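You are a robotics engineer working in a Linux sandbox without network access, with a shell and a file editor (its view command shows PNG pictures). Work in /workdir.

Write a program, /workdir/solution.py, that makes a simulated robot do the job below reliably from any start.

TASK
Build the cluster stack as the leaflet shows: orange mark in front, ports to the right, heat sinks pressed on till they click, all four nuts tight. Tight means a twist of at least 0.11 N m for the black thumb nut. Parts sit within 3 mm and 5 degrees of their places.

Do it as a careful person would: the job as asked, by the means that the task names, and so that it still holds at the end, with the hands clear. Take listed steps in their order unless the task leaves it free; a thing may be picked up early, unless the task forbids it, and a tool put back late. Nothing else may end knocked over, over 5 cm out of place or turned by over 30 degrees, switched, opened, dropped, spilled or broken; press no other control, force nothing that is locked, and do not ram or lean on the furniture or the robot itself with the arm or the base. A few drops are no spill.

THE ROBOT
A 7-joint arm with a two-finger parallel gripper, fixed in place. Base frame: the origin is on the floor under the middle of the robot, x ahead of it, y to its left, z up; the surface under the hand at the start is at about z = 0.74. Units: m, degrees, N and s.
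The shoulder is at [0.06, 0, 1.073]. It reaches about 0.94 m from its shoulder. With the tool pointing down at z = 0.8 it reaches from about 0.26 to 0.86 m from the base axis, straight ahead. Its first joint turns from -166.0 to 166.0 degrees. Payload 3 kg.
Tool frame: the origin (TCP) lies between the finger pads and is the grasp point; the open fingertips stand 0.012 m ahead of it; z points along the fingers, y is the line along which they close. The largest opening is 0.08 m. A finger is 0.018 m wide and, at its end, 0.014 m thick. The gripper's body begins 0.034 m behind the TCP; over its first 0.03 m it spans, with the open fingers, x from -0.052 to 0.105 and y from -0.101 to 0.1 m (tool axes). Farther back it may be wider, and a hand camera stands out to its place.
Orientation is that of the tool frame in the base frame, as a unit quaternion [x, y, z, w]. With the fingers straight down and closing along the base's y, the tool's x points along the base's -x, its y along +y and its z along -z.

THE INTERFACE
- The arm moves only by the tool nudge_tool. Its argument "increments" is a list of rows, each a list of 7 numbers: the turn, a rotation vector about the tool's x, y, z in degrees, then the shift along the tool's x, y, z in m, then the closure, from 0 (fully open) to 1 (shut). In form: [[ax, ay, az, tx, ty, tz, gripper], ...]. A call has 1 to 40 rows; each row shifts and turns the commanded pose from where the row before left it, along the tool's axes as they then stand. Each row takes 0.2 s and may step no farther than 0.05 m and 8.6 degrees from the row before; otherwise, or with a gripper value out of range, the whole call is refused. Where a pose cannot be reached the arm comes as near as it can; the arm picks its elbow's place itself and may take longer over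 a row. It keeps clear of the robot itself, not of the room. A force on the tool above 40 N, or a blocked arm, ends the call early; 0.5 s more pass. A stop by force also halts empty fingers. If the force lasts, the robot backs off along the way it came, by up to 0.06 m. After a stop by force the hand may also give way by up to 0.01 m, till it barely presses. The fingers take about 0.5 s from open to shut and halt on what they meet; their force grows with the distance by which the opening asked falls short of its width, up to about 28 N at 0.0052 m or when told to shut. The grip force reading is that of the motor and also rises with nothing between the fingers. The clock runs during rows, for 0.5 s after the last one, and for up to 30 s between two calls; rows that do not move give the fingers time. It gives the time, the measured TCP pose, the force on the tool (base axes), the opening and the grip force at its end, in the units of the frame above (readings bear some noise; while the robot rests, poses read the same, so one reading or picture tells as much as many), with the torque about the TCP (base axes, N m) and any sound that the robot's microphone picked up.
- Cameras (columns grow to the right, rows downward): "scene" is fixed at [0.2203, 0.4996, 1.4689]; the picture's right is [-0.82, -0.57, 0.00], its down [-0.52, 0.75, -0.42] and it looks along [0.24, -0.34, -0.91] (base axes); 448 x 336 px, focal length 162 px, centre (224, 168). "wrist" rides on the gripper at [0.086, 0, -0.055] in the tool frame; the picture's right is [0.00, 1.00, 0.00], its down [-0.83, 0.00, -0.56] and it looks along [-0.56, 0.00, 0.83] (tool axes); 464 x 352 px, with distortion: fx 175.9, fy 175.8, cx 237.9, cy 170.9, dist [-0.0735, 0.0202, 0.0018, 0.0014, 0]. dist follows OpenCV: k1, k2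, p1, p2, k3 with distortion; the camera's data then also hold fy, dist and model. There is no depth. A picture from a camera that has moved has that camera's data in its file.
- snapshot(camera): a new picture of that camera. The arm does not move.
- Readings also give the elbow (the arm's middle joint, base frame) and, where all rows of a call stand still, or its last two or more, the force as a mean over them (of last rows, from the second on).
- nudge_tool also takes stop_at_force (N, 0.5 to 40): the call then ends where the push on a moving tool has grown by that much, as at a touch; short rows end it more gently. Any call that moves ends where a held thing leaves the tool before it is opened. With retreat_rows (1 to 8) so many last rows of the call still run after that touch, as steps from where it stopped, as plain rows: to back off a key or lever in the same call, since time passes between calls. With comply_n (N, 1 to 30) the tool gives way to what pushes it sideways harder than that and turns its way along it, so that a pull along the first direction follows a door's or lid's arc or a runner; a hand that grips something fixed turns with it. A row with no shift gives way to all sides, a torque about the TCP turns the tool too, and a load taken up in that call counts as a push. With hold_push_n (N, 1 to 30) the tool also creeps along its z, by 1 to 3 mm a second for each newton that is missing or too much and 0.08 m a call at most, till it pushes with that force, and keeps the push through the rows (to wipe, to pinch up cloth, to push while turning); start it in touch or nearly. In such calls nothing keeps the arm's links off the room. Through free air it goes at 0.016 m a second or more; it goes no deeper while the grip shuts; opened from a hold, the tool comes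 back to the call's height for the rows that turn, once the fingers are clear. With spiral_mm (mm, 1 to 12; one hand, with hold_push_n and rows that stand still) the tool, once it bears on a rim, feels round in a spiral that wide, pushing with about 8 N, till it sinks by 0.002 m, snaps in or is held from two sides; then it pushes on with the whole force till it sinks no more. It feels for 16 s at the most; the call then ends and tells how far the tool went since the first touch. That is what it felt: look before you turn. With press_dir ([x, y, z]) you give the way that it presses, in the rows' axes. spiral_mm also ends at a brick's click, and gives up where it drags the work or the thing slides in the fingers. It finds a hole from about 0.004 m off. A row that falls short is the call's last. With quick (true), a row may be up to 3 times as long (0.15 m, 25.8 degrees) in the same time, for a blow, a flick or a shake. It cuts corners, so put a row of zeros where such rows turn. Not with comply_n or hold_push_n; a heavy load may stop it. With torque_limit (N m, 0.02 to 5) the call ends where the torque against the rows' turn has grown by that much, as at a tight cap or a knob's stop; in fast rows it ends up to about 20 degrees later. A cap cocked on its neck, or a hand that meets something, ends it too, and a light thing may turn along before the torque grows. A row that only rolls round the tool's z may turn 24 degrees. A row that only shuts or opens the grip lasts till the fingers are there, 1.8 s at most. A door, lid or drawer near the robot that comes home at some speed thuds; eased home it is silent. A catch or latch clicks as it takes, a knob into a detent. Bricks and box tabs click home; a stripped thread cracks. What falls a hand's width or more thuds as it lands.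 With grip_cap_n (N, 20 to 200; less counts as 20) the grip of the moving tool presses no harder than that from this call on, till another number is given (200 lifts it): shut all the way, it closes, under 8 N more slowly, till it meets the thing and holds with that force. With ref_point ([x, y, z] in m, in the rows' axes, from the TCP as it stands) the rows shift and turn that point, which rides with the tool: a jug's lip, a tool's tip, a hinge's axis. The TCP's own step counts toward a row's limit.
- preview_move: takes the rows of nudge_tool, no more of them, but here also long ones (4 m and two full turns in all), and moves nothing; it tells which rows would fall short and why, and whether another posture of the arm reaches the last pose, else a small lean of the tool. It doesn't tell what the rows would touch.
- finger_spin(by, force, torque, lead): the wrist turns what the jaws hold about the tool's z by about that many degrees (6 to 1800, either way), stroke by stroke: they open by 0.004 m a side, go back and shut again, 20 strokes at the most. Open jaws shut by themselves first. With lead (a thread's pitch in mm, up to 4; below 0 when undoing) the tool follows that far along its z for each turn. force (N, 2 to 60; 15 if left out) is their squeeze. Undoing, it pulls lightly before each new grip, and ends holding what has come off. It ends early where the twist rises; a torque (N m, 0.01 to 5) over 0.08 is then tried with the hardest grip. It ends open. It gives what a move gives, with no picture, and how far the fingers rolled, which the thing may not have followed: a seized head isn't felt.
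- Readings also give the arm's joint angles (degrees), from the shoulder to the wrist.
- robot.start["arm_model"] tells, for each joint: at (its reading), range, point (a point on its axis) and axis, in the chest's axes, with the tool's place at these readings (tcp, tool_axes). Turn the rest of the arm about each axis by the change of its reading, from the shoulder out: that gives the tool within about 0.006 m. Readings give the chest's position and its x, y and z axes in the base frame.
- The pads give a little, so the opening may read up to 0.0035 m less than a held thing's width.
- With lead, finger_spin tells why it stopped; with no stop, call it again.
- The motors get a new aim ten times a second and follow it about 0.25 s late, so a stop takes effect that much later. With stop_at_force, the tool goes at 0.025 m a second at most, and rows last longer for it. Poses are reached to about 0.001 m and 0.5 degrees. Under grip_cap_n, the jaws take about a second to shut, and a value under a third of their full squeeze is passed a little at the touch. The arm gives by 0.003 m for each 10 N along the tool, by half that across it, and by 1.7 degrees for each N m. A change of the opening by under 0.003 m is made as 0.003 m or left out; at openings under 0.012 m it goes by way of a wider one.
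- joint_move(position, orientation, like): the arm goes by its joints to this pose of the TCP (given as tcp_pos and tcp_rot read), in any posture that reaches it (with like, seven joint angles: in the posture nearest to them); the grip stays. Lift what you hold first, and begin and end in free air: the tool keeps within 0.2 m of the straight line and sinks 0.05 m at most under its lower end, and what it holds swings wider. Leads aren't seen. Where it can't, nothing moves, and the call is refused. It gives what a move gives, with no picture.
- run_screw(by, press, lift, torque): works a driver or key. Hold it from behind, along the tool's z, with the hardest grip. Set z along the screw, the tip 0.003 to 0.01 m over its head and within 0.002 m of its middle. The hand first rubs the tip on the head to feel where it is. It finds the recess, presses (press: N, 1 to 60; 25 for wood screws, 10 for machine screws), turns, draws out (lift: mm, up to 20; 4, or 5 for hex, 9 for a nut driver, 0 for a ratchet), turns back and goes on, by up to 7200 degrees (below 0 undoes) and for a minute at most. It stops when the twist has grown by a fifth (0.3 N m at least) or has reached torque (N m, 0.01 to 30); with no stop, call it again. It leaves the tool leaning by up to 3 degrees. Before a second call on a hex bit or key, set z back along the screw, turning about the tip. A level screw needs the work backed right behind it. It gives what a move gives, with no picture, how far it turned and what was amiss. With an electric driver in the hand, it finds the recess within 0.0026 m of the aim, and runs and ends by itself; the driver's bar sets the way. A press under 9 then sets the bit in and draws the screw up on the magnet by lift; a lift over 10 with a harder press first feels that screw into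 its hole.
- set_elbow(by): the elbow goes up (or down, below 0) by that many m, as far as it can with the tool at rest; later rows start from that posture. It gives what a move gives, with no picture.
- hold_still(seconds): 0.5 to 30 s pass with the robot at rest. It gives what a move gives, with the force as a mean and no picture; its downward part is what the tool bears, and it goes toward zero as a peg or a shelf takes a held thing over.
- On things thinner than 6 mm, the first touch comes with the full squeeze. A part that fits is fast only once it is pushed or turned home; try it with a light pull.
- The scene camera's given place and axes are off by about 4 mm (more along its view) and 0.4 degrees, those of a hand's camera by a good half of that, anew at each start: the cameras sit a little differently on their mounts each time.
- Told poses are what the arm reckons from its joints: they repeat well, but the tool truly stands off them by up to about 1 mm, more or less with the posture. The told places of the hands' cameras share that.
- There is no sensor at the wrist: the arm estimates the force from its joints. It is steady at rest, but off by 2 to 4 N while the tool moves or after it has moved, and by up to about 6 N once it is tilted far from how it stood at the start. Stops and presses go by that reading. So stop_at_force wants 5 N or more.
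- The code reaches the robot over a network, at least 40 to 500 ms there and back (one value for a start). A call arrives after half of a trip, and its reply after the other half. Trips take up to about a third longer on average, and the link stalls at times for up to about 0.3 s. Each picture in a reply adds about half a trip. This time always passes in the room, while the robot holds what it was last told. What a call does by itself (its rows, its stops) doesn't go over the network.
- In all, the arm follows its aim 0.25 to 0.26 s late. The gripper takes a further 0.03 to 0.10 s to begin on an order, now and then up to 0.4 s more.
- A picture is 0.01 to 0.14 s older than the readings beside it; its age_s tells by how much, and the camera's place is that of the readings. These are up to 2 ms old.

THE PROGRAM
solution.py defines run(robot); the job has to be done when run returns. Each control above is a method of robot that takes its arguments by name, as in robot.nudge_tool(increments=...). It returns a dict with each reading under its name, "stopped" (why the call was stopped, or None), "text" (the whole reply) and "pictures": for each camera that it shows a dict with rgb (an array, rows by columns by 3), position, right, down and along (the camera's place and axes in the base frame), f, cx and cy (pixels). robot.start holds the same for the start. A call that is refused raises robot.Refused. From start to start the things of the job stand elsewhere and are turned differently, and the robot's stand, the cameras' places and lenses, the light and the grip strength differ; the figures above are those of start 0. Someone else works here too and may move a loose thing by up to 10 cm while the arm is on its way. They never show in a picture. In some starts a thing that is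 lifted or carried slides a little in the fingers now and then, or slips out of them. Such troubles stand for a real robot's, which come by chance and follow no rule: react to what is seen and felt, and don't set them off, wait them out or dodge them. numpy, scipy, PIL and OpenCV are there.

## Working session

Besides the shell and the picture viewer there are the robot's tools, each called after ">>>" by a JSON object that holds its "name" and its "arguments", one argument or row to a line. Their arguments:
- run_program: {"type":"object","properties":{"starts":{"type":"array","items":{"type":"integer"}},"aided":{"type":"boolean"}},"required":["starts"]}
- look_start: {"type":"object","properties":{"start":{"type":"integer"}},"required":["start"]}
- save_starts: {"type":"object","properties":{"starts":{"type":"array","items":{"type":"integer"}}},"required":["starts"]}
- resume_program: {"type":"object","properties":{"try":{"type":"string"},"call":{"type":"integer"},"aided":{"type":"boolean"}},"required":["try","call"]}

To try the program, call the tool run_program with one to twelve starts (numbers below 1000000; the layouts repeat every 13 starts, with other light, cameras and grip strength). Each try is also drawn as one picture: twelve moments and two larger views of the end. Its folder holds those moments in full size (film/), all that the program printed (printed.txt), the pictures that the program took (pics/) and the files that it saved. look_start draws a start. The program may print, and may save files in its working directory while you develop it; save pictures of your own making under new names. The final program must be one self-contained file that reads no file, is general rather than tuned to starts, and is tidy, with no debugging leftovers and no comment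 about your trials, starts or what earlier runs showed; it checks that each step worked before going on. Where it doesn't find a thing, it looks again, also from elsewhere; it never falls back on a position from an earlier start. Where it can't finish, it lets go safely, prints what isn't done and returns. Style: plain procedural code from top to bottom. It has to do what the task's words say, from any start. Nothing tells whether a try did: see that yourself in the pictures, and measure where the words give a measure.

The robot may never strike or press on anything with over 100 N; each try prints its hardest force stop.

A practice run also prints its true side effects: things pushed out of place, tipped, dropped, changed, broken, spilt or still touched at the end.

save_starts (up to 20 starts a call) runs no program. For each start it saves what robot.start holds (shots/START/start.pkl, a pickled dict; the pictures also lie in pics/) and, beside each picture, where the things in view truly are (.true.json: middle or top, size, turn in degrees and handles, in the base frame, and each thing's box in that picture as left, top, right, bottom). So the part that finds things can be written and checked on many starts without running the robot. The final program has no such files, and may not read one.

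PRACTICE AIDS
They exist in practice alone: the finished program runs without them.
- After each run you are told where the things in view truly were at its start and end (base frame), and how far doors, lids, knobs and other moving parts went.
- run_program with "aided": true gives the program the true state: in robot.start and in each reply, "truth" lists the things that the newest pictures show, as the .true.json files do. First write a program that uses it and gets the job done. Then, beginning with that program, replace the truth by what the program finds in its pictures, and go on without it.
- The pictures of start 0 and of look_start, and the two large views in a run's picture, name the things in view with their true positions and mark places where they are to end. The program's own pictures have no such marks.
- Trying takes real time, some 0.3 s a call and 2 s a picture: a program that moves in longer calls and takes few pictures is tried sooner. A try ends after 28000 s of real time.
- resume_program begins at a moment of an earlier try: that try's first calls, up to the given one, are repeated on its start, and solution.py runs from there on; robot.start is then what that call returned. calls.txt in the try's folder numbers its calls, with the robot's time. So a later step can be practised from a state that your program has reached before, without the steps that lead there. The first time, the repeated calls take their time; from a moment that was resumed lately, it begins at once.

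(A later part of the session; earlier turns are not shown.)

```bash
cd /workdir; cat src/a_core.py src/b_models.py
```

```text
import itertools

import cv2
import numpy as np
from scipy.spatial import cKDTree
from scipy.spatial.transform import Rotation

# Lengths are in mm and angles in degrees. A pose is a 4 x 4 matrix in the robot's base frame.

UP = np.array([0.0, 0.0, 1.0])
S = {}  # what the robot knows: its own state, the camera's calibration and the map of things


class Mishap(Exception):
    """A step did not work out."""


def need(condition, complaint):
    if not condition:
        raise Mishap(complaint)


# ---------------------------------------------------------------- geometry

def pose(at=(0, 0, 0), yaw=0.0, turn=None):
    T = np.eye(4)
    T[:3, :3] = Rotation.from_rotvec((0, 0, yaw) if turn is None else turn, degrees=True).as_matrix()
    T[:3, 3] = at
    return T


def inv(T):
    out = np.eye(4)
    out[:3, :3] = T[:3, :3].T
    out[:3, 3] = -T[:3, :3].T @ T[:3, 3]
    return out


def carry(T, points):
    return np.asarray(points, float) @ T[:3, :3].T + T[:3, 3]


def shifted(T, by):
    return pose(by) @ T


def turn_of(T):
    return Rotation.from_matrix(T[:3, :3]).as_rotvec(degrees=True)


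def yaw_of(T):
    return np.degrees(np.arctan2(T[1, 0], T[0, 0]))


def tilt_of(T):
    """How far a thing's z is from straight up."""
    return np.degrees(np.arccos(np.clip(T[2, 2], -1, 1)))


def lean_of(T):
    """How far a tool's z is from straight down, or a held part's z from straight toward the wrist."""
    return 180 - tilt_of(T)


def wrap(angle, period=360.0):
    return (angle + period / 2) % period - period / 2


def norm(v):
    return np.linalg.norm(v, axis=-1)


def unit(v):
    return v / np.maximum(norm(v), 1e-9)[..., None]


def grid(*axes):
    return np.stack(np.meshgrid(*axes, indexing="ij"), -1).reshape(-1, len(axes)).astype(float)


def nudged(T, step):
    """T shifted by step[:3] and turned about its own origin by step[3:], along the base axes."""
    out = pose(turn=step[3:]) @ T
    out[:3, 3] = T[:3, 3] + step[:3]
    return out


# ---------------------------------------------------------------- pictures

def make_view(picture, tool, opening):
    axes = np.column_stack([picture["right"], picture["down"], picture["along"]])
    told = pose(1000 * np.asarray(picture["position"]), turn=Rotation.from_matrix(axes).as_rotvec(degrees=True))
    return {"rgb": np.float32(picture["rgb"]), "told": told, "tool": tool, "opening": opening, "held": [],
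            "focal": np.array([picture["f"], picture.get("fy", picture["f"])]),
            "centre": np.array([picture["cx"], picture["cy"]]) - 0.5,
            "dist": np.asarray(picture.get("dist", np.zeros(5)), float)}


def eye(view):
    return view["told"] @ S["lens_shift"]


def project(view, points, camera=None):
    q = carry(inv(eye(view) if camera is None else camera), points)
    depth = np.maximum(q[..., 2], 1e-3)
    x, y = np.clip(q[..., 0] / depth, -3, 3), np.clip(q[..., 1] / depth, -3, 3)
    k1, k2, p1, p2, k3 = view["dist"]
    r = x * x + y * y
    radial = 1 + r * (k1 + r * (k2 + r * k3))
    u = x * radial + 2 * p1 * x * y + p2 * (r + 2 * x * x)
    v = y * radial + 2 * p2 * x * y + p1 * (r + 2 * y * y)
    return np.stack([u, v], -1) * view["focal"] + view["centre"]


def rays(view, pixels):
    flat = (np.asarray(pixels, float).reshape(-1, 1, 2) - view["centre"]) / view["focal"]
    flat = cv2.undistortPoints(flat, np.eye(3), view["dist"]).reshape(-1, 2)
    return unit(np.column_stack([flat, np.ones(len(flat))]) @ eye(view)[:3, :3].T)


def on_level(view, pixels, z):
    ray, origin = rays(view, pixels), eye(view)[:3, 3]
    return origin + ray * ((z - origin[2]) / np.minimum(ray[:, 2], -1e-3))[:, None]


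def sample(image, pixels, how=cv2.INTER_LINEAR):
    flat = np.float32(pixels).reshape(-1, 2)
    padded = np.concatenate([flat, np.zeros((1024 - len(flat) % 1024, 2), np.float32)]).reshape(-1, 1024, 2)
    values = cv2.remap(image, padded, None, how, borderMode=cv2.BORDER_REPLICATE)
    return values.reshape(-1, *image.shape[2:])[:len(flat)].reshape(pixels.shape[:-1] + image.shape[2:])


def in_picture(view, pixels, margin=3):
    rows, columns = view["rgb"].shape[:2]
    return np.all((pixels > margin) & (pixels < [columns - 1 - margin, rows - 1 - margin]), axis=-1)


def hidden(origin, points, blockers):
    """Which points lie behind a box, seen from origin. Blockers are (pose, boxes as low and high corners)."""
    out = np.zeros(len(points), bool)
    for T, boxes in blockers:
        start = carry(inv(T), points)[:, None]
        way = carry(inv(T), origin) - start
        way[np.abs(way) < 1e-9] = 1e-9
        a, b = (boxes[:, 0] + 0.1 - start) / way, (boxes[:, 1] - 0.1 - start) / way
        enter, leave = np.minimum(a, b).max(-1), np.maximum(a, b).min(-1)
        out |= ((enter < leave) & (leave > 0) & (enter < 1)).any(-1)
    return out


def box(x0, x1, y0, y1, z0, z1):
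    return [[min(x0, x1), min(y0, y1), z0], [max(x0, x1), max(y0, y1), z1]]


def finger_boxes(opening, spare=0.0):
    steps = [(0, 14, 9, -8, 12), (4, 20, 10, -18, -8), (8, 27, 11, -36, -18)]
    return np.array([box(-half - spare, half + spare, side * (opening / 2 + inner - spare),
                         side * (opening / 2 + outer + spare), z0, z1 + spare)
                     for inner, outer, half, z0, z1 in steps for side in (-1, 1)], float)


def in_the_way(view):
    """The hand and what it holds, as blockers."""
    hand = np.concatenate([finger_boxes(view["opening"], 1.5), [box(-40, 26, -105, 105, -45, -32)]])
    return [(view["tool"], hand), *view["held"]]


def in_sight(view, points, blockers=()):
    blockers = [*blockers, *in_the_way(view)]
    return in_picture(view, project(view, points)) & ~hidden(eye(view)[:3, 3], points, blockers)


# ---------------------------------------------------------------- edge fitting

def edge(points, outward, colour=(0, 0, 0), wall=0.0, weight=1.0):
    """Rows of: point, outward direction, direction along the edge, colour inside less outside, wall, weight."""
    points, outward = np.asarray(points, float), np.asarray(outward, float)
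    rest = np.tile([*unit(np.array(colour, float)), wall, weight], (len(points), 1))
    return np.hstack([points, np.broadcast_to(outward, points.shape),
                      np.broadcast_to(np.cross(UP, outward), points.shape), rest])


def ring(x, y, z, radius, count, **kind):
    angle = np.linspace(0, 2 * np.pi, count, endpoint=False)
    outward = np.column_stack([np.cos(angle), np.sin(angle), 0 * angle])
    return edge([x, y, z] + radius * outward, outward, **kind)


def rim(x, y, z, length, width, corner=1.5, pitch=3.0, **kind):
    parts = []
    for outward, reach, span in (((1, 0, 0), length, width), ((-1, 0, 0), length, width),
                                 ((0, 1, 0), width, length), ((0, -1, 0), width, length)):
        count = max(1, round((span - 2 * corner) / pitch))
        along = ((np.arange(count) + 0.5) / count - 0.5) * (span - 2 * corner)
        middle = np.array([x, y, z]) + np.array(outward) * reach / 2
        parts.append(edge(middle + along[:, None] * np.cross(UP, outward), outward, **kind))
    return np.vstack(parts)


def flanks(posts, origin):
    """The outlines of upright cylinders (x, y, radius, low, high, colour) as seen from origin."""
    parts = []
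    for x, y, radius, low, high, colour in posts:
        toward = np.array([origin[0] - x, origin[1] - y, 0.0])
        share = radius / max(norm(toward), 1e-6)
        if share > 0.3:
            continue
        for side in (-1, 1):
            outward = share * unit(toward) + side * np.sqrt(1 - share ** 2) * np.cross(UP, unit(toward))
            heights = np.linspace(low, high, max(2, round((high - low) / 2.5)))
            part = edge([x, y, 0] + radius * outward + heights[:, None] * UP, outward, colour)
            part[:, 6:9] = UP
            parts.append(part)
    return parts


def probes(view, model, T, blockers):
    """The model's edge points that this view shows well, and their normals in the picture."""
    origin = carry(inv(T), eye(view)[:3, 3])
    rows = np.vstack([model["edges"]] + flanks(model["posts"], origin))
    at, outward, along, wall = rows[:, :3], rows[:, 3:6], rows[:, 6:9], rows[:, 12]
    pixel = project(view, carry(T, at))
    tangent = unit(project(view, carry(T, at + 0.2 * along)) - pixel)
    normal = np.column_stack([tangent[:, 1], -tangent[:, 0]])
    normal *= np.sign(np.sum(normal * (project(view, carry(T, at + 0.2 * outward)) - pixel), 1))[:, None]
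    foot = np.sum(normal * (project(view, carry(T, at - wall[:, None] * UP)) - pixel), 1)
    keep = (foot < 0.5) | (foot > 3.5)
    blockers = [*blockers, (T, model["boxes"])]
    for aside in (-0.7, 0.7):
        keep &= in_sight(view, carry(T, at + aside * outward + 0.2 * UP), blockers)
    return rows[keep], pixel[keep], normal[keep]


def find_edges(view, rows, pixel, normal, reach):
    """For each probe: how far along its normal the edge lies (px), and how clear it is (0 to 1)."""
    steps = np.arange(-reach - 1.5, reach + 1.6, 0.5)
    line = sample(view["rgb"], pixel[:, None] + steps[None, :, None] * normal[:, None], cv2.INTER_CUBIC)
    drop = (line[:, :-4] + line[:, 1:-3] - line[:, 3:-1] - line[:, 4:]) / 3
    colour = rows[:, None, 9:12]
    strength = np.where(norm(colour) > 0, np.sum(drop * colour, -1), norm(drop))
    strength /= line.mean((1, 2))[:, None] + 40
    left, middle, right = strength[:, :-2], strength[:, 1:-1], strength[:, 2:]
    peaks = np.where((middle >= left) & (middle > right), np.sqrt(np.maximum(middle, 0)), 0)
    best = np.argmax(peaks * np.exp(-(steps[3:-3] / reach) ** 2), 1)
    left, middle, right, peak = (a[np.arange(len(best)), best] for a in (left, middle, right, peaks))
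    fine = np.clip(0.25 * (left - right) / np.minimum(left - 2 * middle + right, -1e-9), -0.25, 0.25)
    return steps[3:-3][best] + fine, np.clip((peak ** 2 - 0.012) / 0.04, 0, 1)


def fit_edges(views, model, T, free, blockers=(), reaches=(4, 3, 2, 1.5), lens=False):
    """Moves T (and with lens the camera on its mount) till the model's edges lie on those in the views.

    free lists how far each of x, y, z and the three turns may be off; 0 holds it. Returns the pose and
    the share of its visible edges that the pictures confirm."""
    spread = np.array([*free, *([5, 5, 5, 0.3, 0.3, 0.3] if lens else [0] * 6)], float)
    active = np.flatnonzero(spread)
    first_pose, first_lens, x, support = T, S["lens_shift"], np.zeros(12), 0.0
    for reach in reaches:
        found = []
        for view in views:
            rows, pixel, normal = probes(view, model, T, blockers)
            if len(rows):
                offset, clear = find_edges(view, rows, pixel, normal, reach)
                found.append((view, rows[:, :3], pixel + offset[:, None] * normal, normal, clear, rows[:, 13]))
        if not found:
            return T, 0.0

        def misses(x):
            moved, shift = nudged(first_pose, x[:6]), first_lens @ pose(x[6:9], turn=x[9:])
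            return np.concatenate([np.sum(normal * (project(view, carry(moved, at), view["told"] @ shift) - seen), 1)
                                   for view, at, seen, normal, _, _ in found])

        clear, weight = (np.concatenate([entry[k] for entry in found]) for k in (4, 5))
        miss = misses(x)
        slope = np.column_stack([(misses(x + 0.01 * np.eye(12)[k]) - miss) / 0.01 for k in active])
        step, prior = np.zeros(len(active)), 1 / spread[active] ** 2
        for scale in np.geomspace(reach, max(0.35, reach / 5), 6):
            trust = clear * weight / (1 + ((miss + slope @ step) / scale) ** 2)
            step = -np.linalg.solve(slope.T @ (slope * trust[:, None]) + np.diag(prior),
                                    slope.T @ (trust * miss) + prior * x[active])
        x[active] += step
        T, S["lens_shift"] = nudged(first_pose, x[:6]), first_lens @ pose(x[6:9], turn=x[9:])
        confirmed = (clear > 0.3) & (np.abs(miss + slope @ step) < 0.8)
        support = np.sum(weight * confirmed) / max(weight.sum(), 12)
    return T, support


# ---------------------------------------------------------------- the parts
# Every part has its origin in the middle of its underside.

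RODS = np.array([(39, 22), (-39, 22), (-39, -22), (39, -22)], float)
ROD_TIP, STANDOFF, PCB, SPACER, COVER, NUT, SINK = 82.0, 22.0, 1.6, 22.0, 4.0, 11.0, 15.0
CHIP = np.array([-8.0, -2.0, PCB + 2.2])
DARK, LIGHT = (-1, -1, -1), (1, 1, 1)
PLAIN, BLACK, WHITE, SHINY, ORANGE, GREEN, BLUE, PALE, WOOD = range(9)


def skin(boxes, pitch=4.0):
    """Points on the faces of boxes."""
    parts = []
    for low, high in np.array(boxes, float):
        points = grid(*(np.linspace(a, b, int(np.ceil((b - a) / pitch)) + 1) for a, b in zip(low, high)))
        parts.append(points[np.any((points == low) | (points == high), axis=1)])
    return np.vstack(parts)


def drum(x, y, radius, low, high):
    heights = np.linspace(low, high, int((high - low) / 4) + 2)
    return np.vstack([[x, y, high], *(ring(x, y, z, radius, max(4, round(2 * radius)))[:, :3] for z in heights)])


def column(x, y, half, low, high):
    return box(x - half, x + half, y - half, y + half, low, high)


def paint(points, colour, weight):
    """Rows of: point, colour, weight. With a weight below 0 the points must not have that colour."""
    return np.column_stack([points[:, :3], np.tile([colour, weight / len(points)], (len(points), 1))])


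def patch(x0, x1, y0, y1, z, colour, weight, pitch=6.0):
    xs, ys = (np.linspace(a, b, round((b - a) / pitch) + 1) for a, b in ((x0, x1), (y0, y1)))
    return paint(grid(xs, ys, [z]), colour, weight)


def part(stencil, boxes, edges=(), posts=(), hull=None):
    """Colours to look for, boxes that hide what lies behind, edges and round posts to fit, points to keep off."""
    return {"stencil": np.vstack(stencil), "boxes": np.array(boxes, float), "posts": list(posts),
            "edges": np.vstack([np.zeros((0, 14)), *edges]), "hull": skin(boxes) if hull is None else hull}


def base_model():
    plate = rim(0, 0, 12, 120, 82, corner=14, pitch=7)
    stencil = [paint(plate, PLAIN, 0.55), patch(-9, 9, -42, -38, 12, ORANGE, 0.45, 4), paint(plate, WOOD, -0.25),
               paint(rim(0, 0, 8, 144, 106, pitch=8), PLAIN, -0.55), paint(rim(0, -43, 12, 36, 18), ORANGE, -0.2)]
    edges = [rim(0, 0, 11.4, 128.6, 90.7, corner=11, wall=11, weight=0.6),
             rim(0, -40.15, 12.15, 24.3, 9.3, pitch=2, colour=(1, 0.3, -0.6)),
             *(ring(x, y, STANDOFF, 4.25, 12, colour=(1, 1, -0.3)) for x, y in RODS)]
    boxes = [box(-64, 64, -45, 45, 0, 11), *(column(x, y, 1.2, STANDOFF, 81) for x, y in RODS),
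             *(column(x, y, 2.5, 11, STANDOFF) for x, y in RODS)]
    hull = np.vstack([skin([box(-65, 65, -46, 46, 0, 12)], 6), *(drum(x, y, 2, STANDOFF, ROD_TIP) for x, y in RODS),
                      *(drum(x, y, 4.5, 12, STANDOFF) for x, y in RODS)])
    return part(stencil, boxes, edges, [(x, y, 2.0, 72, 79, LIGHT) for x, y in RODS], hull)


def board_model(colour, gold):
    stencil = [patch(6, 21, -18, 17, PCB, colour, 0.3), patch(-30, 4, 12, 17, PCB, colour, 0.15),
               patch(-30, 4, -20, -16, PCB, colour, 0.15), patch(-44, -32, 10, 15, PCB, colour, 0.1),
               patch(-44, -32, -15, -10, PCB, colour, 0.1), patch(26, 32, 19, 27, PCB, colour, 0.1, 4),
               patch(19, 32, -27, -19, PCB, colour, 0.1, 4),
               paint(rim(0, 0, 0, 99, 65, pitch=6), colour, -0.45), patch(30, 45, -12, 12, PCB + 15, colour, -0.25),
               patch(-15, -1, -9, 5, CHIP[2], colour, -0.2), patch(-25, 20, 24, 24, PCB + 8.5, colour, -0.1)]
    edges = [rim(0, 0, PCB - 0.4, 92.4, 58.4, pitch=4, wall=0.6, weight=0.4),
             *(ring(x, y, PCB, 4.3, 14, colour=gold) for x, y in RODS),
             rim(-8, -2, CHIP[2], 20.8, 21, weight=0.5), rim(-34.1, 0, PCB + 1.5, 12, 14, weight=0.5),
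             rim(37.5, 7.8, PCB + 15, 21, 14.3, colour=LIGHT, weight=0.4),
             rim(37.5, -7.7, PCB + 13.2, 21, 14.6, colour=LIGHT, weight=0.4)]
    boxes = [box(-46, 46, -29, 29, 0, PCB - 0.5), box(27, 48, 0.5, 15, 0, PCB + 15),
             box(27, 48, -15, -0.5, 0, PCB + 13.2), box(-28, 23, 21.5, 26.5, 0, PCB + 8.5),
             box(-28, 15, -29, -22.5, 0, PCB + 3)]
    return part(stencil, boxes, edges)


def cover_model():
    stencil = [paint(rim(0, 0, COVER, 86, 52, pitch=6), ORANGE, 1), paint(rim(0, 0, 2, 101, 67, pitch=6), ORANGE, -1)]
    edges = [rim(0, 0, COVER, 92, 58, wall=COVER, weight=0.6),
             *(ring(x, y, COVER, 2.3, 12, colour=DARK) for x, y in RODS)]
    return part(stencil, [box(-46, 46, -29, 29, 0, COVER)], edges)


def sink_model():
    stencil = [patch(-11, 11, -11, 11, SINK, PLAIN, 1, 3.7), paint(rim(0, 0, 11, 36, 36), PLAIN, -1)]
    edges = [rim(x, y, SINK, 2.95, 2.95, corner=0, colour=LIGHT) for x, y in 4.86 * (grid(range(6), range(6)) - 2.5)]
    return part(stencil, [column(0, 0, 13.5, 0, SINK)], edges)


def spacer_model():
    stencil = [paint(ring(0, 0, SPACER, 4.2, 12), WHITE, 1), paint(ring(0, 0, SPACER, 10, 16), WHITE, -1)]
    edges = [ring(0, 0, SPACER, 6, 24), ring(0, 0, SPACER, 2.5, 12, colour=DARK), ring(0, 0, 0, 6, 16, weight=0.4)]
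    return part(stencil, [column(0, 0, 4.2, 0, SPACER)], edges, [(0, 0, 6, 3, SPACER - 2, (0, 0, 0))],
                drum(0, 0, 6, 0, SPACER))


def nut_model():
    stencil = [paint(ring(0, 0, NUT, 6, 12), BLACK, 1), paint(ring(0, 0, NUT, 13.5, 16), BLACK, -1)]
    edges = [ring(0, 0, NUT, 9, 32, wall=NUT), ring(0, 0, NUT, 2, 10, colour=DARK)]
    return part(stencil, [column(0, 0, 5.8, 0, NUT)], edges, [(0, 0, 9, 2, NUT - 2, DARK)], drum(0, 0, 9, 0, NUT))


def rest_model():
    stencil = [paint(rim(0, 0, 5, 350, 26, pitch=10), PALE, 1), paint(rim(0, 0, 3, 374, 50, pitch=10), PALE, -1)]
    return part(stencil, [box(-180, 180, -18, 18, 0, 5)], hull=skin([box(-182, 182, -18, 18, 0, 16)]))


def tray_model():
    inside, outside = rim(0, 0, 15, 190, 190, pitch=14), rim(0, 0, 15, 240, 240, pitch=14)
    stencil = [paint(inside, WHITE, 0.5), paint(inside, PLAIN, 0.5), paint(outside, PLAIN, -1)]
    return part(stencil, [column(0, 0, 108, 0, 8)], hull=skin([column(0, 0, 108, 0, 24)], 8))


def leaflet_model():
    """It stands on its x axis and leans back toward its y."""
    lean = pose(turn=(55, 0, 0))
    along = np.linspace(-200, 200, 31)
    stencil = [paint(carry(lean, grid(along, [8, 20], [0])), WHITE, 0.6), paint(grid(along, [-10], [0]), WHITE, -0.7),
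               paint(carry(lean, grid(along, [110, 220], [0])), PLAIN, 0.4),
               paint(carry(lean, grid([-224, 224], [0, 12, 24], [0])), WHITE, -0.3)]
    face = carry(lean, grid(np.arange(-240, 241, 10), np.arange(0, 330, 10), [4]))
    return part(stencil, [box(-210, 210, 40, 190, 0, 50), box(-210, 210, 100, 190, 0, 130)], hull=face)


MODELS = {"base": base_model(), "green": board_model(GREEN, (1, 0, -0.4)), "blue": board_model(BLUE, (1, 0.5, -1)),
          "cover": cover_model(), "sink": sink_model(), "spacer": spacer_model(), "nut": nut_model(),
          "rest": rest_model(), "tray": tray_model(), "leaflet": leaflet_model()}
```

```bash
cd /workdir; cat src/c_motion.py src/d_room.py
```

```text
# ---------------------------------------------------------------- moving the arm

SHOULDER = np.array([60.0, 0.0, 1073.0])
FINGERS_DOWN = pose(turn=(0, 180, 0))


def tool_pose(at, yaw, lean=(0, 0, 0)):
    """Fingers down with the camera looking toward yaw, then leant by a rotation vector."""
    return pose(at, turn=lean) @ pose(yaw=yaw) @ FINGERS_DOWN


def bearing(at):
    return np.degrees(np.arctan2(at[1] - SHOULDER[1], at[0] - SHOULDER[0]))


def tool_angles(T):
    """The yaw, counted within the turn that the wrist allows at this place, and the lean."""
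    axis = np.cross(-UP, T[:3, 2])
    lean = unit(axis) * np.degrees(np.arctan2(norm(axis), -T[2, 2]))
    middle = bearing(T[:3, 3]) + 45
    return middle + wrap(yaw_of(pose(turn=-lean) @ T @ FINGERS_DOWN) - middle), lean


def note(reply):
    S["reply"] = reply
    S["tool"] = pose(1000 * np.array(reply["tcp_pos"]),
                     turn=Rotation.from_quat(reply["tcp_rot"]).as_rotvec(degrees=True))
    S["opening"] = 1000 * reply["width"]
    S["heard"] += str(reply.get("heard", ""))
    return reply


def rows_for(path):
    steps = [inv(a) @ b for a, b in zip([S["aim"], *path], path)]
    return [[*map(float, turn_of(step)), *map(float, step[:3, 3] / 1000), S["closure"]] for step in steps]


def follow(path, opening=None, rest=0, **options):
    """Runs through a list of tool poses. Returns whether the arm got to the last one."""
    if opening is not None:
        S["closure"] = float(np.clip(1 - opening / 80, 0, 1))
    path = list(path) + [path[-1]] * rest
    for first in range(0, len(path), 40):
        reply = note(S["robot"].nudge_tool(increments=rows_for(path[first:first + 40]), **options))
        halted = reply["stopped"] or "out of reach" in reply["text"]
        S["aim"] = S["tool"] if halted else path[first:first + 40][-1]
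        if S["held"] and S["opening"] < S["held"]["width"] - 5:
            S["astray"] = give_up_hold()
            raise Mishap("it slipped out of the fingers")
        if halted:
            return False
    return True


def new_thing(kind, T, score=2.0, stray=False):
    """A stray is a part that may lie anyhow and on anything."""
    return {"kind": kind, "pose": T, "score": score, "stray": stray, "failures": 0}


def give_up_hold():
    """The part that was held, at the place where it left the hand."""
    held, S["held"] = S["held"], None
    return new_thing(held["kind"], S["tool"] @ held["grip"], stray=True)


def line(start, goal, step=40.0, turn=8.0):
    (yaw0, lean0), (yaw1, lean1) = tool_angles(start), tool_angles(goal)
    way = goal[:3, 3] - start[:3, 3]
    count = int(np.ceil(max(1e-6, norm(way) / step, (abs(yaw1 - yaw0) + norm(lean1 - lean0)) / turn)))
    return [tool_pose(start[:3, 3] + t * way, yaw0 + t * (yaw1 - yaw0), lean0 + t * (lean1 - lean0))
            for t in np.arange(1, count + 1) / count]


def move(*goals, step=40.0, **options):
    path = [S["aim"]]
    for goal in goals:
        path += line(path[-1], goal, step)
    return follow(path[1:], **options)


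def look():
    """A picture from the hand. Its camera's place is also the finest reading of the tool's pose."""
    view = make_view(S["robot"].snapshot(camera="wrist")["pictures"]["wrist"], S["tool"], S["opening"])
    S["mounts"].append(inv(S["tool"]) @ view["told"])
    mounts = np.array(S["mounts"])
    mount = pose(mounts[:, :3, 3].mean(0), turn=Rotation.from_matrix(mounts[:, :3, :3]).mean().as_rotvec(degrees=True))
    S["mount"], view["tool"] = mount, view["told"] @ inv(mount)
    S["tool"], S["view"] = view["tool"], view
    view["held"] = held_blockers(view["tool"])
    return view


def held_blockers(tool):
    held = S["held"]
    return [(tool @ held["grip"], MODELS[held["kind"]]["boxes"] + [[-3.5], [3.5]])] if held else []


def correct(goal, within, share):
    """Returns whether the tool is at the goal; if not, it mends the aim, by way of a rise, as tiny steps are skipped."""
    miss = np.array([*(goal[:3, 3] - S["tool"][:3, 3]), *turn_of(goal @ inv(S["tool"]))])
    if norm(miss[:2]) < within and abs(miss[2]) < 0.9 and norm(miss[3:]) < 0.5:
        return True
    need(norm(miss[:3]) < 25 and norm(miss[3:]) < 18, "the arm does not get where it is sent")
    aim = nudged(S["aim"], share * miss)
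    need(move(shifted(aim, 2.5 * UP), aim), "the arm was stopped")
    return False


def settle(goal, within):
    """Brings the tool exactly to a pose. Returns the picture from there."""
    for share in (1, 0.7, 0.7):
        view = look()
        if correct(goal, within, share):
            return view
    return look()


def push(way, step, enough=np.inf):
    """Moves straight on till something resists, and a little harder if more than enough is left. Returns the rest."""
    end, direction, left = S["tool"][:3, 3] + way, unit(way), norm(way)
    for force in (7, 10):
        if move(shifted(S["aim"], left * direction), step=step, stop_at_force=force):
            return 0.0
        left = max(0.0, (end - S["tool"][:3, 3]) @ direction)
        if left <= enough:
            break
    return left


def set_fingers(opening):
    follow([S["aim"]], opening=opening)


# ---------------------------------------------------------------- keeping clear and in reach

BODY = np.array([box(-18, 18, -104, 104, -300, -33), box(-33, 33, -104, 104, -300, -57),
                 box(-54, 0, -21, 21, -300, -44), box(0, 106, -28, 28, -300, -57),
                 box(68, 106, -24, 24, -300, -36), box(-60, 60, -60, 60, -300, -110)], float)
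CORNERS = grid((0, 1), (0, 1), (0, 1))


def hand_boxes(opening):
    fingers = finger_boxes(opening)
    fingers[:, 0, 2] = -36
    return np.concatenate([fingers, BODY])


def gap_to(boxes, points):
    """The least distance between points and boxes; below 0 where a point is inside."""
    beyond = np.maximum(boxes[:, 0] - points[:, None], points[:, None] - boxes[:, 1])
    deepest = np.min(np.maximum(np.maximum(beyond[..., 0], beyond[..., 1]), beyond[..., 2]), initial=99.0)
    return deepest if deepest < 0 else np.sqrt(np.min(np.maximum(beyond, 0) ** 2 @ np.ones(3), initial=1e4))


def clearance(tool, opening, points):
    """The least gap between the hand and points, as far as it is under 15."""
    x, y, z = (local := carry(inv(tool), points)).T
    fingers = (np.abs(x) < 26) & (np.abs(y) < opening / 2 + 42) & (z < 27)
    body = (np.abs(x - 23) < 98) & (np.abs(y) < 119) & (z < -18)
    return min(gap_to(hand_boxes(opening)[:6], local[fingers]), gap_to(BODY, local[body]), 15)


def corners_of(boxes):
    return boxes[:, :1] + CORNERS * (boxes[:, 1:] - boxes[:, :1])


def over_table(tool, opening):
    """How far the hand's lowest corner is above the table."""
    return carry(tool, corners_of(hand_boxes(opening)))[..., 2].min() - S["table"]


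def reach_left(tool, turn=138):
    """How much farther the wrist could go from the shoulder; -99 where the last joint runs out of turn."""
    if abs(tool_angles(tool)[0] - bearing(tool[:3, 3]) - 45) > turn:
        return -99.0
    way = tool[:3, 3] - 207 * tool[:3, 2] - SHOULDER
    along = way @ tool[:3, 2]
    return 717 - np.hypot(along, norm(way - along * tool[:3, 2]) - 88)


def in_reach(tool):
    """Whether the arm can take a pose; where the hand leans far, the arm itself is asked."""
    if lean_of(tool) < 25:
        return True
    return "short by" not in S["robot"].preview_move(increments=rows_for(line(S["aim"], tool, 80, 20)))["text"]


def stack_things():
    base = S["base"]
    return [base, *({"kind": kind, "pose": base["pose"] @ seat} for kind, seat in S["stack"])] if base else []


def everything(but=None):
    return [thing for thing in S["loose"] + stack_things() if thing is not but]


def hull_of(things):
    return np.vstack([np.zeros((0, 3)), *(carry(thing["pose"], MODELS[thing["kind"]]["hull"]) for thing in things)])


def held_thing(tool):
    return new_thing(S["held"]["kind"], tool @ S["held"]["grip"])


def forget(things):
    S["loose"] = [thing for thing in S["loose"] if not any(thing is other for other in things)]


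def room(tool, points):
    """The least gap round the hand and what it holds."""
    points = points[points[:, 2] > tool[2, 3] - 130]
    gap = min(clearance(tool, S["opening"], points), over_table(tool, S["opening"]))
    for T, boxes in held_blockers(tool):
        near = points[norm(points - T[:3, 3]) < 90]
        gap = min(gap, gap_to(boxes, carry(inv(T), near)), carry(T, corners_of(boxes))[..., 2].min() - S["table"])
    return gap


def outward(at):
    return unit(np.array([at[0] - SHOULDER[0], at[1] - SHOULDER[1], 0.0]))


def clear_height(tool, least, points):
    return next((z for z in np.arange(least, 1110, 8) if room(shifted(tool, (z - tool[2, 3]) * UP), points) > 10), 1e4)


def go(goal):
    """Rises as far as it must, crosses over and comes straight down to the goal. A held part is carried low."""
    points, start = hull_of(everything()), S["aim"]
    least = max(start[2, 3], goal[2, 3])
    if S["held"]:
        least = start[2, 3] + S["table"] + 34 - hull_of([held_thing(start)])[:, 2].min()
    for back in (0, 80, 200):
        inner = [shifted(T, -back * outward(T[:3, 3])) for T in (start, goal)] if back else []
        corners = [start, *inner, goal]
        across = [start, *(T for a, b in zip(corners, corners[1:]) for T in line(a, b, 13, 4))]
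        heights = np.array([clear_height(T, least, points) for T in across])
        heights[[0, -1]] = np.maximum(heights[[0, -1]], (start[2, 3], goal[2, 3]))
        apart = np.abs(np.subtract.outer(range(len(across)), range(len(across))))
        heights = np.max(heights - 15 * np.maximum(apart - 2, 0), axis=1)
        across = [shifted(T, (z - T[2, 3]) * UP) for T, z in zip(across, heights)]
        if all(reach_left(T, 170) > -1 for T in across):
            break
    else:
        raise Mishap("there is no clear way")
    path = [*line(start, across[0], 25), *across[::2], across[-1], *line(across[-1], goal, 25)]
    need(follow(path), "the arm was stopped on its way")


def viewpoint(target, radius, turn, height):
    """A clear pose, about height above the target and turned by turn, from which the camera sees round it."""
    things, out = everything(), outward(target)
    points, sights = hull_of(things), ring(*target, radius, 12)[:, :3]
    blockers = blockers_of([thing for thing in things if 50 < norm(thing["pose"][:2, 3] - target[:2]) < 200])
    choices = sorted(grid((0, 20, 40, 65, 100), (0, 30, 60, 100, 150), (0, 14, 28), (0, 35)), key=lambda c: c.sum())
    for share in (0.8, 0.4):
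        for rise, back, lean, beyond in choices:
            T = tool_pose(target + (height + rise) * UP - back * out, bearing(target) + turn, lean * np.cross(out, UP))
            T = T @ pose((-beyond, 0, 0))
            view = dict(S["view"], tool=T, told=T @ S["mount"], held=held_blockers(T), opening=S["opening"])
            if reach_left(T) > 6 and in_sight(view, sights, blockers).mean() > share and room(T, points) > 14:
                return T
    return None


def look_round(target, radius, height, turns=(-65, 20, 105)):
    """Pictures of a place from several sides, beginning on the side that the hand is nearest to."""
    now = tool_angles(S["aim"])[0] - bearing(S["aim"][:3, 3])
    views = []
    for turn in turns if abs(turns[0] - now) < abs(turns[-1] - now) else turns[::-1]:
        T = viewpoint(target, radius, turn, height)
        if T is not None:
            go(T)
            if abs(S["reply"]["joint angles"][2]) > 25:
                note(S["robot"].set_elbow(by=0.3))
            views.append(look())
    need(views, "there is no place to look from")
    return views
```

```bash
cd /workdir; cat src/e_find.py src/e_stray.py
```

```text
# ---------------------------------------------------------------- finding things by their colours

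def ramp(value, low, high):
    return np.clip((value - low) / (high - low), 0, 1)


def white_balance(views):
    """The white body of the hand fills the foot of each picture."""
    white = np.median(np.vstack([view["rgb"][-35:-5].reshape(-1, 3) for view in views]), 0)
    S["gain"] = np.float32(np.clip(white.mean() / white, 0.85, 1.18))


def colours(view):
    """For each pixel, how well it goes with each of the named colours; last, whether the hand leaves it free."""
    if "colours" not in view:
        rgb = view["rgb"] * S["gain"]
        light = rgb.mean(-1)
        brown = light[np.abs((rgb[..., 0] - rgb[..., 2]) / (3 * light + 30) - 0.145) < 0.05]
        rgb *= np.clip(88 / np.percentile(np.append(brown, np.full(2000, 88)), 35), 0.7, 1.4)
        (r, g, b), light = np.moveaxis(rgb, -1, 0), rgb.mean(-1)
        warm, leafy = (r - b) / (3 * light + 30), (g - (r + b) / 2) / (3 * light + 30)
        green, blue = ramp(leafy, 0.04, 0.11) * ramp(g - r, 0, 15), ramp(-warm, 0.07, 0.13) * ramp(b - g, 10, 25)
        plain = ramp(warm, 0.09, 0.04) * (1 - green) * (1 - blue)
        white = plain * ramp(light, 115, 165)
        black = np.maximum(ramp(light, 60, 38) * ramp(r - b, 24, 12), plain * ramp(light, 85, 55))
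        orange = ramp(warm, 0.18, 0.25) * ramp(r, 140, 190)
        round_about = cv2.medianBlur(np.uint8(np.clip(light, 1, 255)), 101)
        shiny = plain * ramp(light / round_about, 1.15, 1.5)
        pale = ramp(warm, 0.06, 0.11) * ramp(warm, 0.33, 0.27) * ramp(light / round_about, 1.1, 1.35)
        wood = ramp(warm, 0.04, 0.08) * ramp(warm, 0.3, 0.24) * ramp(leafy, -0.05, -0.03) * ramp(light, 185, 160)
        free = np.ones(light.shape, np.float32)
        for T, boxes in in_the_way(view):
            for corners in boxes:
                cv2.fillConvexPoly(free, cv2.convexHull(np.int32(project(view, carry(T, skin([corners], 15))))), 0)
        free[[0, -1]] = free[:, [0, -1]] = 0
        layers = np.dstack([plain, black, white, shiny, orange, green, blue, pale, wood, free])
        view["colours"] = np.uint8(255 * layers * free[..., None])
    return view["colours"]


def colours_at(view, points):
    return sample(colours(view), project(view, points)) / np.float32(255)


def worth(view, points):
    """A view counts for more where it is near and looks steeply down."""
    way = eye(view)[:3, 3] - points
    return (100 * np.maximum(way[..., 2], 0) / np.sum(way * way, -1)) ** 2


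def plan_view(views, middle, half, height, cell):
    """The colours on a level square as all views show them together, and the places of its cells."""
    steps = np.arange(-half, half + cell, cell)
    points = grid(middle[0] + steps, middle[1] + steps, [S["table"] + height])
    total = np.zeros((len(points), WOOD + 2), np.float32)
    for view, first in itertools.product(views, range(0, len(points), 20000)):
        some = points[first:first + 20000]
        ahead = (some - eye(view)[:3, 3]) @ eye(view)[:3, 2] > 20
        total[first:first + 20000] += colours_at(view, some) * (worth(view, some) * ahead)[:, None]
    total = total.reshape(len(steps), len(steps), -1)
    return total[..., :-1] / (total[..., -1:] + 1e-3), points.reshape(len(steps), len(steps), 3)


def scan(views, stencil, middle, half, height, cell, yaws, count):
    """The level poses at which a stencil matches the plan view best, each with its score."""
    stencil = stencil[stencil[:, 2] < 30]
    size = int(norm(stencil[:, :2]).max() / cell) + 1
    plan, points = plan_view(views, middle, half + size * cell, height, cell)
    points = points[size:-size, size:-size]
    best, turned, found = np.zeros(points.shape[:2]), np.zeros(points.shape[:2]), []
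    for yaw in yaws:
        cells, score = np.rint(carry(pose(yaw=yaw), stencil[:, :3])[:, :2] / cell).astype(int) + size, 0
        for colour in np.unique(stencil[:, 3]):
            kernel = np.zeros((2 * size + 1, 2 * size + 1), np.float32)
            np.add.at(kernel, tuple(cells[stencil[:, 3] == colour].T), stencil[stencil[:, 3] == colour, 4])
            score = score + cv2.filter2D(plan[..., int(colour)], -1, kernel)[size:-size, size:-size]
        turned[score > best], best = yaw, np.maximum(best, score)
    while len(found) < count and best.max() > 0.15:
        i, j = np.unravel_index(best.argmax(), best.shape)
        found.append((pose([*points[i, j, :2], S["table"]], turned[i, j]), best[i, j]))
        best[norm(points - points[i, j]) < 0.8 * size * cell] = 0
    return found


def fit_colours(views, kind, T, free, blockers=(), rounds=8, tries=120):
    """Searches round T for the pose that shows the stencil best. Returns it and a score of up to 1."""
    stencil, free = MODELS[kind]["stencil"], np.array(free, float)
    points, colour, weight = stencil[:, :3], stencil[:, 3].astype(int), stencil[:, 4]
    seen = [worth(view, carry(T, points)) * in_sight(view, carry(T, points), blockers) for view in views]
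    chosen = np.argsort([-share @ np.abs(weight) for share in seen])[:5]
    total = sum(seen[k] for k in chosen)
    weight = weight * (total > 0)
    weight /= np.maximum(0.7, np.where(weight > 0, weight[weight > 0].sum(), -weight[weight < 0].sum()))
    dice, mean, spread = np.random.default_rng(0), np.zeros(6), free
    for _ in range(rounds):
        steps = np.vstack([mean, mean + spread * dice.standard_normal((tries, 6))])
        turns = Rotation.from_rotvec(steps[:, 3:], degrees=True).as_matrix() @ T[:3, :3]
        moved = points @ turns.transpose(0, 2, 1) + (T[:3, 3] + steps[:, :3])[:, None]
        scores = sum(colours_at(views[k], moved)[:, np.arange(len(points)), colour]
                     @ (weight * seen[k] / (total + 1e-9)) for k in chosen)
        elite = steps[np.argsort(-scores)[:tries // 8]]
        mean, spread = elite.mean(0), 0.7 * elite.std(0) + 0.3 * spread
    return nudged(T, mean), float(scores.max())


BOARDS, FLAT, SMALL = ("green", "blue"), ("green", "blue", "cover"), ("sink", "nut", "spacer")
# For each kind: how many there are, the height and cell of its plan view, the turns to try, the least score.
SOUGHT = {"leaflet": (1, 10, 5, range(0, 360, 4), 0.4), "tray": (1, 15, 5, range(0, 90, 5), 0.52),
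          "base": (1, 12, 3, range(0, 360, 10), 0.4), "rest": (1, 6, 3, range(0, 180, 3), 0.35),
          "green": (1, 14, 3, range(0, 360, 20), 0.4), "blue": (1, 14, 3, range(0, 360, 20), 0.4),
          "cover": (1, 16, 3, range(0, 180, 10), 0.55), "sink": (2, SINK, 2, range(0, 90, 15), 0.4),
          "nut": (4, NUT, 2, [0], 0.4), "spacer": (8, SPACER, 2, [0], 0.4)}


def blockers_of(things, spare=0.0):
    return [(thing["pose"], MODELS[thing["kind"]]["boxes"] + [[-spare], [spare]]) for thing in things]


def best_views(views, at, count=4):
    return sorted(views, key=lambda view: -worth(view, at) * in_sight(view, [at])[0])[:count]


def fit_flat_part(views, kind, T, blockers):
    """Boards and the cover may lie aslant on other things. Returns the pose, colour score and edge support."""
    starts = [T @ pose((0, 0, 12), yaw) for yaw in range(0, 180 if kind == "cover" else 360, 45)]
    rough = sorted((fit_colours(views, kind, start, [8, 8, 8, 14, 14, 16], blockers, 6) for start in starts),
                   key=lambda fit: -fit[1])
    fits, near = [], best_views(views, T[:3, 3])
    for T, _ in rough[:3]:
        T, score = fit_colours(views, kind, T, [3, 3, 4, 7, 7, 5], blockers, 10)
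        T, support = fit_edges(near, MODELS[kind], T, [4, 4, 4, 6, 6, 4], blockers, (5, 4, 3, 2, 1.5))
        fits.append((T, score, support))
    return max(fits, key=lambda fit: fit[1] + fit[2])


def fit_small_part(views, kind, T, blockers, free=(2, 2, 0, 0, 0, 6)):
    """The pins of a heat sink look alike, so it is also tried turned and a pin aside."""
    if kind != "sink":
        return fit_edges(views, MODELS[kind], T, [3, 3, 0, 0, 0, 0], blockers, (3, 2, 1.5))
    T = max((fit_edges(views, MODELS[kind], T @ pose(yaw=yaw), free, blockers, (2, 1.5, 1.5))
             for yaw in (0, -12, 12, -25, 25, 45)), key=lambda fit: fit[1])[0]
    T = max((T @ pose(4.86 * step) for step in grid((-1, 0, 1), (-1, 0, 1), [0])),
            key=lambda T: fit_edges(views, MODELS[kind], T, free, blockers, [1.5])[1]
            + colour_score(views, kind, T, blockers))
    return fit_edges(views, MODELS[kind], T, free, blockers, (1.5, 1.5))


def colour_score(views, kind, T, blockers):
    return fit_colours(views, kind, T, np.zeros(6), blockers, 1, 8)[1]


def is_taken(at, others):
    """Whether this place lies behind the leaflet or inside one of the other things."""
    for thing in others:
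        local = carry(inv(thing["pose"]), [at])
        if thing["kind"] == "leaflet" and local[0, 1] > 0 and abs(local[0, 0]) < 215 + local[0, 1]:
            return True
        least = {"tray": -99, "base": 6}.get(thing["kind"], 3)
        if gap_to(MODELS[thing["kind"]]["boxes"], local) < least:
            return True
    return False


def faces(leaflet, at):
    x, y, _ = carry(inv(leaflet), at)
    return abs(x) < 230 and -420 < y < -60


def wood_round(views, at, radius=32):
    points = ring(*at[:2], S["table"], radius, 24)[:, :3]
    total = sum(colours_at(view, points) * worth(view, points)[:, None] for view in views)
    return total[:, WOOD].sum() / (total[:, -1].sum() + 1e-6)


def detect(views, kind, middle, half, others):
    """The things of a kind that the views show within a square, the clearest first."""
    count, height, cell, yaws, least = SOUGHT[kind]
    found = []
    for T, _ in scan(views, MODELS[kind]["stencil"], middle, half, height, cell, yaws, 2 * count + 4):
        at = T[:3, 3] + 8 * UP
        if is_taken(at, [thing for thing in others + found if kind in SMALL or thing["kind"] == "leaflet"]):
            continue
        if kind == "leaflet" and not faces(T, middle):
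            continue
        near = blockers_of([thing for thing in others if norm(thing["pose"][:3, 3] - at) < 260], 1.5)
        if kind in FLAT:
            T, score, support = fit_flat_part(views, kind, T, near)
        else:
            T, score = fit_colours(views, kind, T, [cell, cell, 0, 0, 0, yaws[1] if yaws[-1] else 0], near)
            support = 0.0
        if score < least:
            continue
        if kind in SMALL:
            T, support = fit_small_part(best_views(views, at), kind, T, near)
            if support < 0.55 or score + 2 * support < 1.85 or wood_round(views, at) < 0.2:
                continue
            if is_taken(T[:3, 3] + 8 * UP, others + found):
                continue
        found.append(new_thing(kind, T, score + support))
        if count == 1 and score > 0.75:
            break
    return sorted(found, key=lambda thing: -thing["score"])


# ---------------------------------------------------------------- finding parts that have fallen

def slab(length, width, low, high):
    return grid((-length / 2, length / 2), (-width / 2, width / 2), (low, high))


def roller(radius, height):
    return np.vstack([ring(0, 0, z, radius, 16)[:, :3] for z in (0, height)])


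def toppled(kind, turn, corners, edges, posts=()):
    """A way to lie: the part's turn, the corners of what shows in its colour, and the edges that then face up.
    Corners and edges are given as they then lie, round the part's origin."""
    back, edges = pose(turn=-np.array(turn)), np.vstack(edges)
    edges[:, :9] = carry(back, edges[:, :9].reshape(-1, 3, 3)).reshape(-1, 9)
    return pose(turn=turn), carry(back, corners), dict(MODELS[kind], edges=edges, posts=list(posts))


def sink_on_its_side():
    """It shows a comb, with its teeth toward y."""
    teeth, top = 4.86 * (np.arange(6) - 2.5), 13.5
    edges = [*(edge(grid([x + 1.47 * side], (7, 9, 11, 13), [top]), (side, 0, 0), LIGHT, weight=0.5)
               for x in teeth for side in (-1, 1)),
             edge(grid(teeth, [SINK], [top]), (0, 1, 0), LIGHT), edge(grid(teeth[1:] - 2.43, [5.5], [top]), (0, 1, 0), LIGHT),
             edge(grid(np.arange(-12, 13, 2.4), [1.7], [top]), (0, -1, 0), LIGHT)]
    return toppled("sink", (-90, 0, 0), slab(27, 13.3, top, top) + (0, 8.3, 0), edges)


def on_its_side(kind, radius, length, colour):
    """A round part lies along x."""
    lying = pose(turn=(0, 90, 0))
    arcs = np.vstack([ring(0, 0, z, radius, 24)[7:18] for z in (0, length)])
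    return lying, roller(radius, length), dict(MODELS[kind], edges=arcs, posts=[(0, 0, radius, 1, length - 1, colour)])


def upright(kind, corners):
    return np.eye(4), corners, MODELS[kind]


# For each kind: its height, its colour, and the ways in which it may lie.
SOLIDS = {"green": (PCB, GREEN, [upright("green", slab(92, 58, 0, PCB))]),
          "blue": (PCB, BLUE, [upright("blue", slab(92, 58, 0, PCB))]),
          "cover": (COVER, ORANGE, [upright("cover", slab(92, 58, 0, COVER))]),
          "sink": (SINK, SHINY, [upright("sink", slab(27, 27, SINK, SINK)), sink_on_its_side(),
                                 toppled("sink", (180, 0, 0), slab(24, 24, -1, -1),
                                         [rim(0, 0, -1, 24.2, 24.2, corner=1, pitch=2.5, colour=LIGHT)])]),
          "spacer": (SPACER, SHINY, [upright("spacer", roller(6, SPACER)), on_its_side("spacer", 6, SPACER, (0, 0, 0))]),
          "nut": (NUT, BLACK, [upright("nut", roller(9, NUT)), on_its_side("nut", 9, NUT, DARK)])}
EITHER_WAY_UP = ("cover", "spacer", "nut")
COMPASS = ring(0, 0, 0, 1, 16)[:, :2]


def outline_scores(view, corners, colour):
    """For each set of corners: how much more of the colour lies just inside their outline than just outside."""
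    outermost = np.argmax(project(view, corners) @ COMPASS.T, 1)
    starts = np.take_along_axis(corners, outermost[..., None], 1)[:, :, None]
    ends = np.roll(starts, -1, 1)
    spots = project(view, starts + np.array([0.15, 0.38, 0.62, 0.85])[:, None] * (ends - starts))
    along = spots[:, :, 3:] - spots[:, :, :1]
    normal = unit(along)[..., ::-1] * (1, -1)
    inner = (spots + project(view, corners.mean(1))[:, None, None]) / 2
    pixels = np.stack([inner, spots - 1.3 * normal, spots + 1.3 * normal, spots + 3.5 * normal])
    seen = sample(np.ascontiguousarray(colours(view)[..., [colour, -1]]), pixels) / 255
    weight = norm(along) * seen[..., 1].min(0)
    contrast = np.tensordot([0.3, 0.7, -0.6, -0.4], seen[..., 0], 1)
    return np.sum(weight * contrast, (1, 2)) / np.maximum(weight.sum((1, 2)), 2.8 * norm(along).sum((1, 2)) + 1e-6)


def search_outline(views, corners, colour, T, free, rounds, tries):
    centre = pose(corners.mean(0))
    corners, T = corners - corners.mean(0), T @ centre
    dice, mean, spread = np.random.default_rng(0), np.zeros(6), np.array(free, float)
    for _ in range(rounds):
        steps = np.vstack([mean, mean + spread * dice.standard_normal((tries, 6))])
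        turns = Rotation.from_rotvec(steps[:, 3:], degrees=True).as_matrix() @ T[:3, :3]
        moved = corners @ turns.transpose(0, 2, 1) + (T[:3, 3] + steps[:, :3])[:, None]
        sunk = np.maximum(S["table"] - moved[..., 2].min(1), 0)
        steps[:, 2], moved = steps[:, 2] + sunk, moved + sunk[:, None, None] * UP
        scores = np.mean([outline_scores(view, moved, colour) for view in views], 0)
        elite = steps[np.argsort(-scores)[:tries // 8]]
        mean, spread = elite.mean(0), 0.6 * elite.std(0) + 0.4 * spread
    return nudged(T, mean) @ inv(centre), float(scores.max())


def fit_outline(views, corners, colour, at, turns, tip):
    """The pose near a place, and within about tip of one of the turns, whose outline shows best, and its score."""
    size = norm(corners - corners.mean(0)).max()
    starts = [pose(at) @ turn @ pose(-corners.mean(0)) for turn in turns]
    rough = [search_outline(views, corners, colour, T, [size / 5] * 3 + [tip, tip, 16], 5, 40) for T in starts]
    return max((search_outline(views, corners, colour, T, [size / 12] * 3 + [tip / 2, tip / 2, 8], 12, 64)
                for T, _ in sorted(rough, key=lambda fit: -fit[1])[:3]), key=lambda fit: fit[1])


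def turned_about_middle(kind, T, turn):
    middle = pose(SOLIDS[kind][0] / 2 * UP)
    return T @ middle @ pose(turn=turn) @ inv(middle)


def fit_flat_stray(views, kind, at, blockers):
    """The pose of a board or the cover, and how sure it is. An outline leaves open which face is up."""
    _, colour, ((_, corners, model),) = SOLIDS[kind]
    tips = [(0, 0, 0), *(55 * ring(0, 0, 0, 1, 4)[:, :3])]
    T, score = fit_outline(views, corners, colour, at,
                           [pose(yaw=yaw) @ pose(turn=tip) for tip in tips for yaw in range(0, 180, 36)], 16)
    T = turned_about_middle(kind, T, (180, 0, 0)) if T[2, 2] < 0 else T
    sides = [turned_about_middle(kind, T, turn) for turn in ((0, 0, 0), (0, 0, 180), (180, 0, 0), (0, 180, 0))]
    fitted, support = max((fit_edges(views, model, side, [2, 2, 2, 4, 4, 4], blockers)
                           for side in sides[:2 if tilt_of(T) < 65 else 4]), key=lambda fit: fit[1])
    bare = carry(T, grid((-36, -8, 36), (-8, 0, 8), [0]))
    if support > 0.66 or (kind in BOARDS and np.mean([colours_at(view, bare)[:, colour] for view in views]) < 0.55):
        return fitted, score + support * (support > 0.66)
    if kind in BOARDS:  # On its face, a board stands highest at the end that has the ports.
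        return max(sides[2:], key=lambda side: side[2, 0]), score
    return T, score


def fit_small_stray(views, kind, at, blockers):
    """The pose of a small part, however it lies, and how sure it is."""
    _, colour, ways = SOLIDS[kind]
    fits = []
    for tip, (turn, corners, model) in itertools.product((0, 14), ways):
        T, score = fit_outline(views, corners, colour, at, [pose(yaw=yaw) @ turn for yaw in range(0, 180, 30)], tip)
        free = [2, 2, 2, tip / 3, tip / 3, 5]
        if model is MODELS[kind] and kind == "sink":
            T, support = fit_small_part(views, kind, T, blockers, free)
        else:
            about = carry(T, corners.mean(0))
            starts = [T, pose(about, 180) @ pose(-about) @ T] if kind == "sink" else [T]
            T, support = max((fit_edges(views, model, start, free, blockers) for start in starts), key=lambda f: f[1])
        fits.append((T, score, support))
        if support > 0.9 and score > 0.25:
            break
    T, score, support = max(fits, key=lambda fit: fit[1] + 2 * fit[2] - min(tilt_of(fit[0]) % 90, -tilt_of(fit[0]) % 90) / 200)
    S["dbg"] = (score, support)
    return T, (score + support) * (support > 0.62 and score > 0.2)


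def rests_on(thing, others):
    """Whether a part lies on the table or on one of the other things."""
    shape = hull_of([thing])
    gap = min((gap_to(boxes, carry(inv(T), shape - 2 * UP)) for T, boxes in blockers_of(others)), default=99)
    return abs(shape[:, 2].min() - S["table"]) < 3.5 or (gap < 5 and shape[:, 2].min() > S["table"])


def detect_strays(views, kind, middle, half, heights, others):
    """Parts of a kind within a square, however they lie and at any of these heights; the clearest first."""
    _, colour, ((_, corners, _), *_) = SOLIDS[kind]
    size = norm(corners - corners.mean(0)).max()
    stencil = np.vstack([paint(ring(0, 0, 0, size * share, 16), colour, weight)
                         for share, weight in ((0.15, 0.5), (0.35, 0.5), (1.2, -1))])
    spots = [(score, T[:3, 3] + height * UP) for height in heights
             for T, score in scan(views, stencil, middle, half, height, 4 if kind in FLAT else 2, [0], 24)]
    blockers, tried, found = blockers_of(others), [], []
    for _, at in sorted(spots, key=lambda spot: -spot[0]):
        if len(tried) == (3 if kind in FLAT else 8) or any(norm(at - old) < size for old in tried):
            continue
        points = at + 5 * grid((-1, 1), (-1, 1), (0, 1))
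        near = best_views([view for view in views if in_sight(view, points, blockers).mean() > 0.6], at)
        if len(near) < 2 or is_taken(at, [one for one in others + found if kind in SMALL or one["kind"] == "leaflet"]):
            continue
        tried.append(at)
        thing = new_thing(kind, *(fit_flat_stray if kind in FLAT else fit_small_stray)(near, kind, at, blockers), True)
        thing["dbg"] = S.get("dbg"), at.round()
        S.setdefault("tried", []).append(thing)
        if thing["score"] > 0.5 and (kind in FLAT or (rests_on(thing, others)
                                                      and not is_taken(middle_of(thing), others + found))):
            found.append(thing)
    return sorted(found, key=lambda thing: -thing["score"])
```

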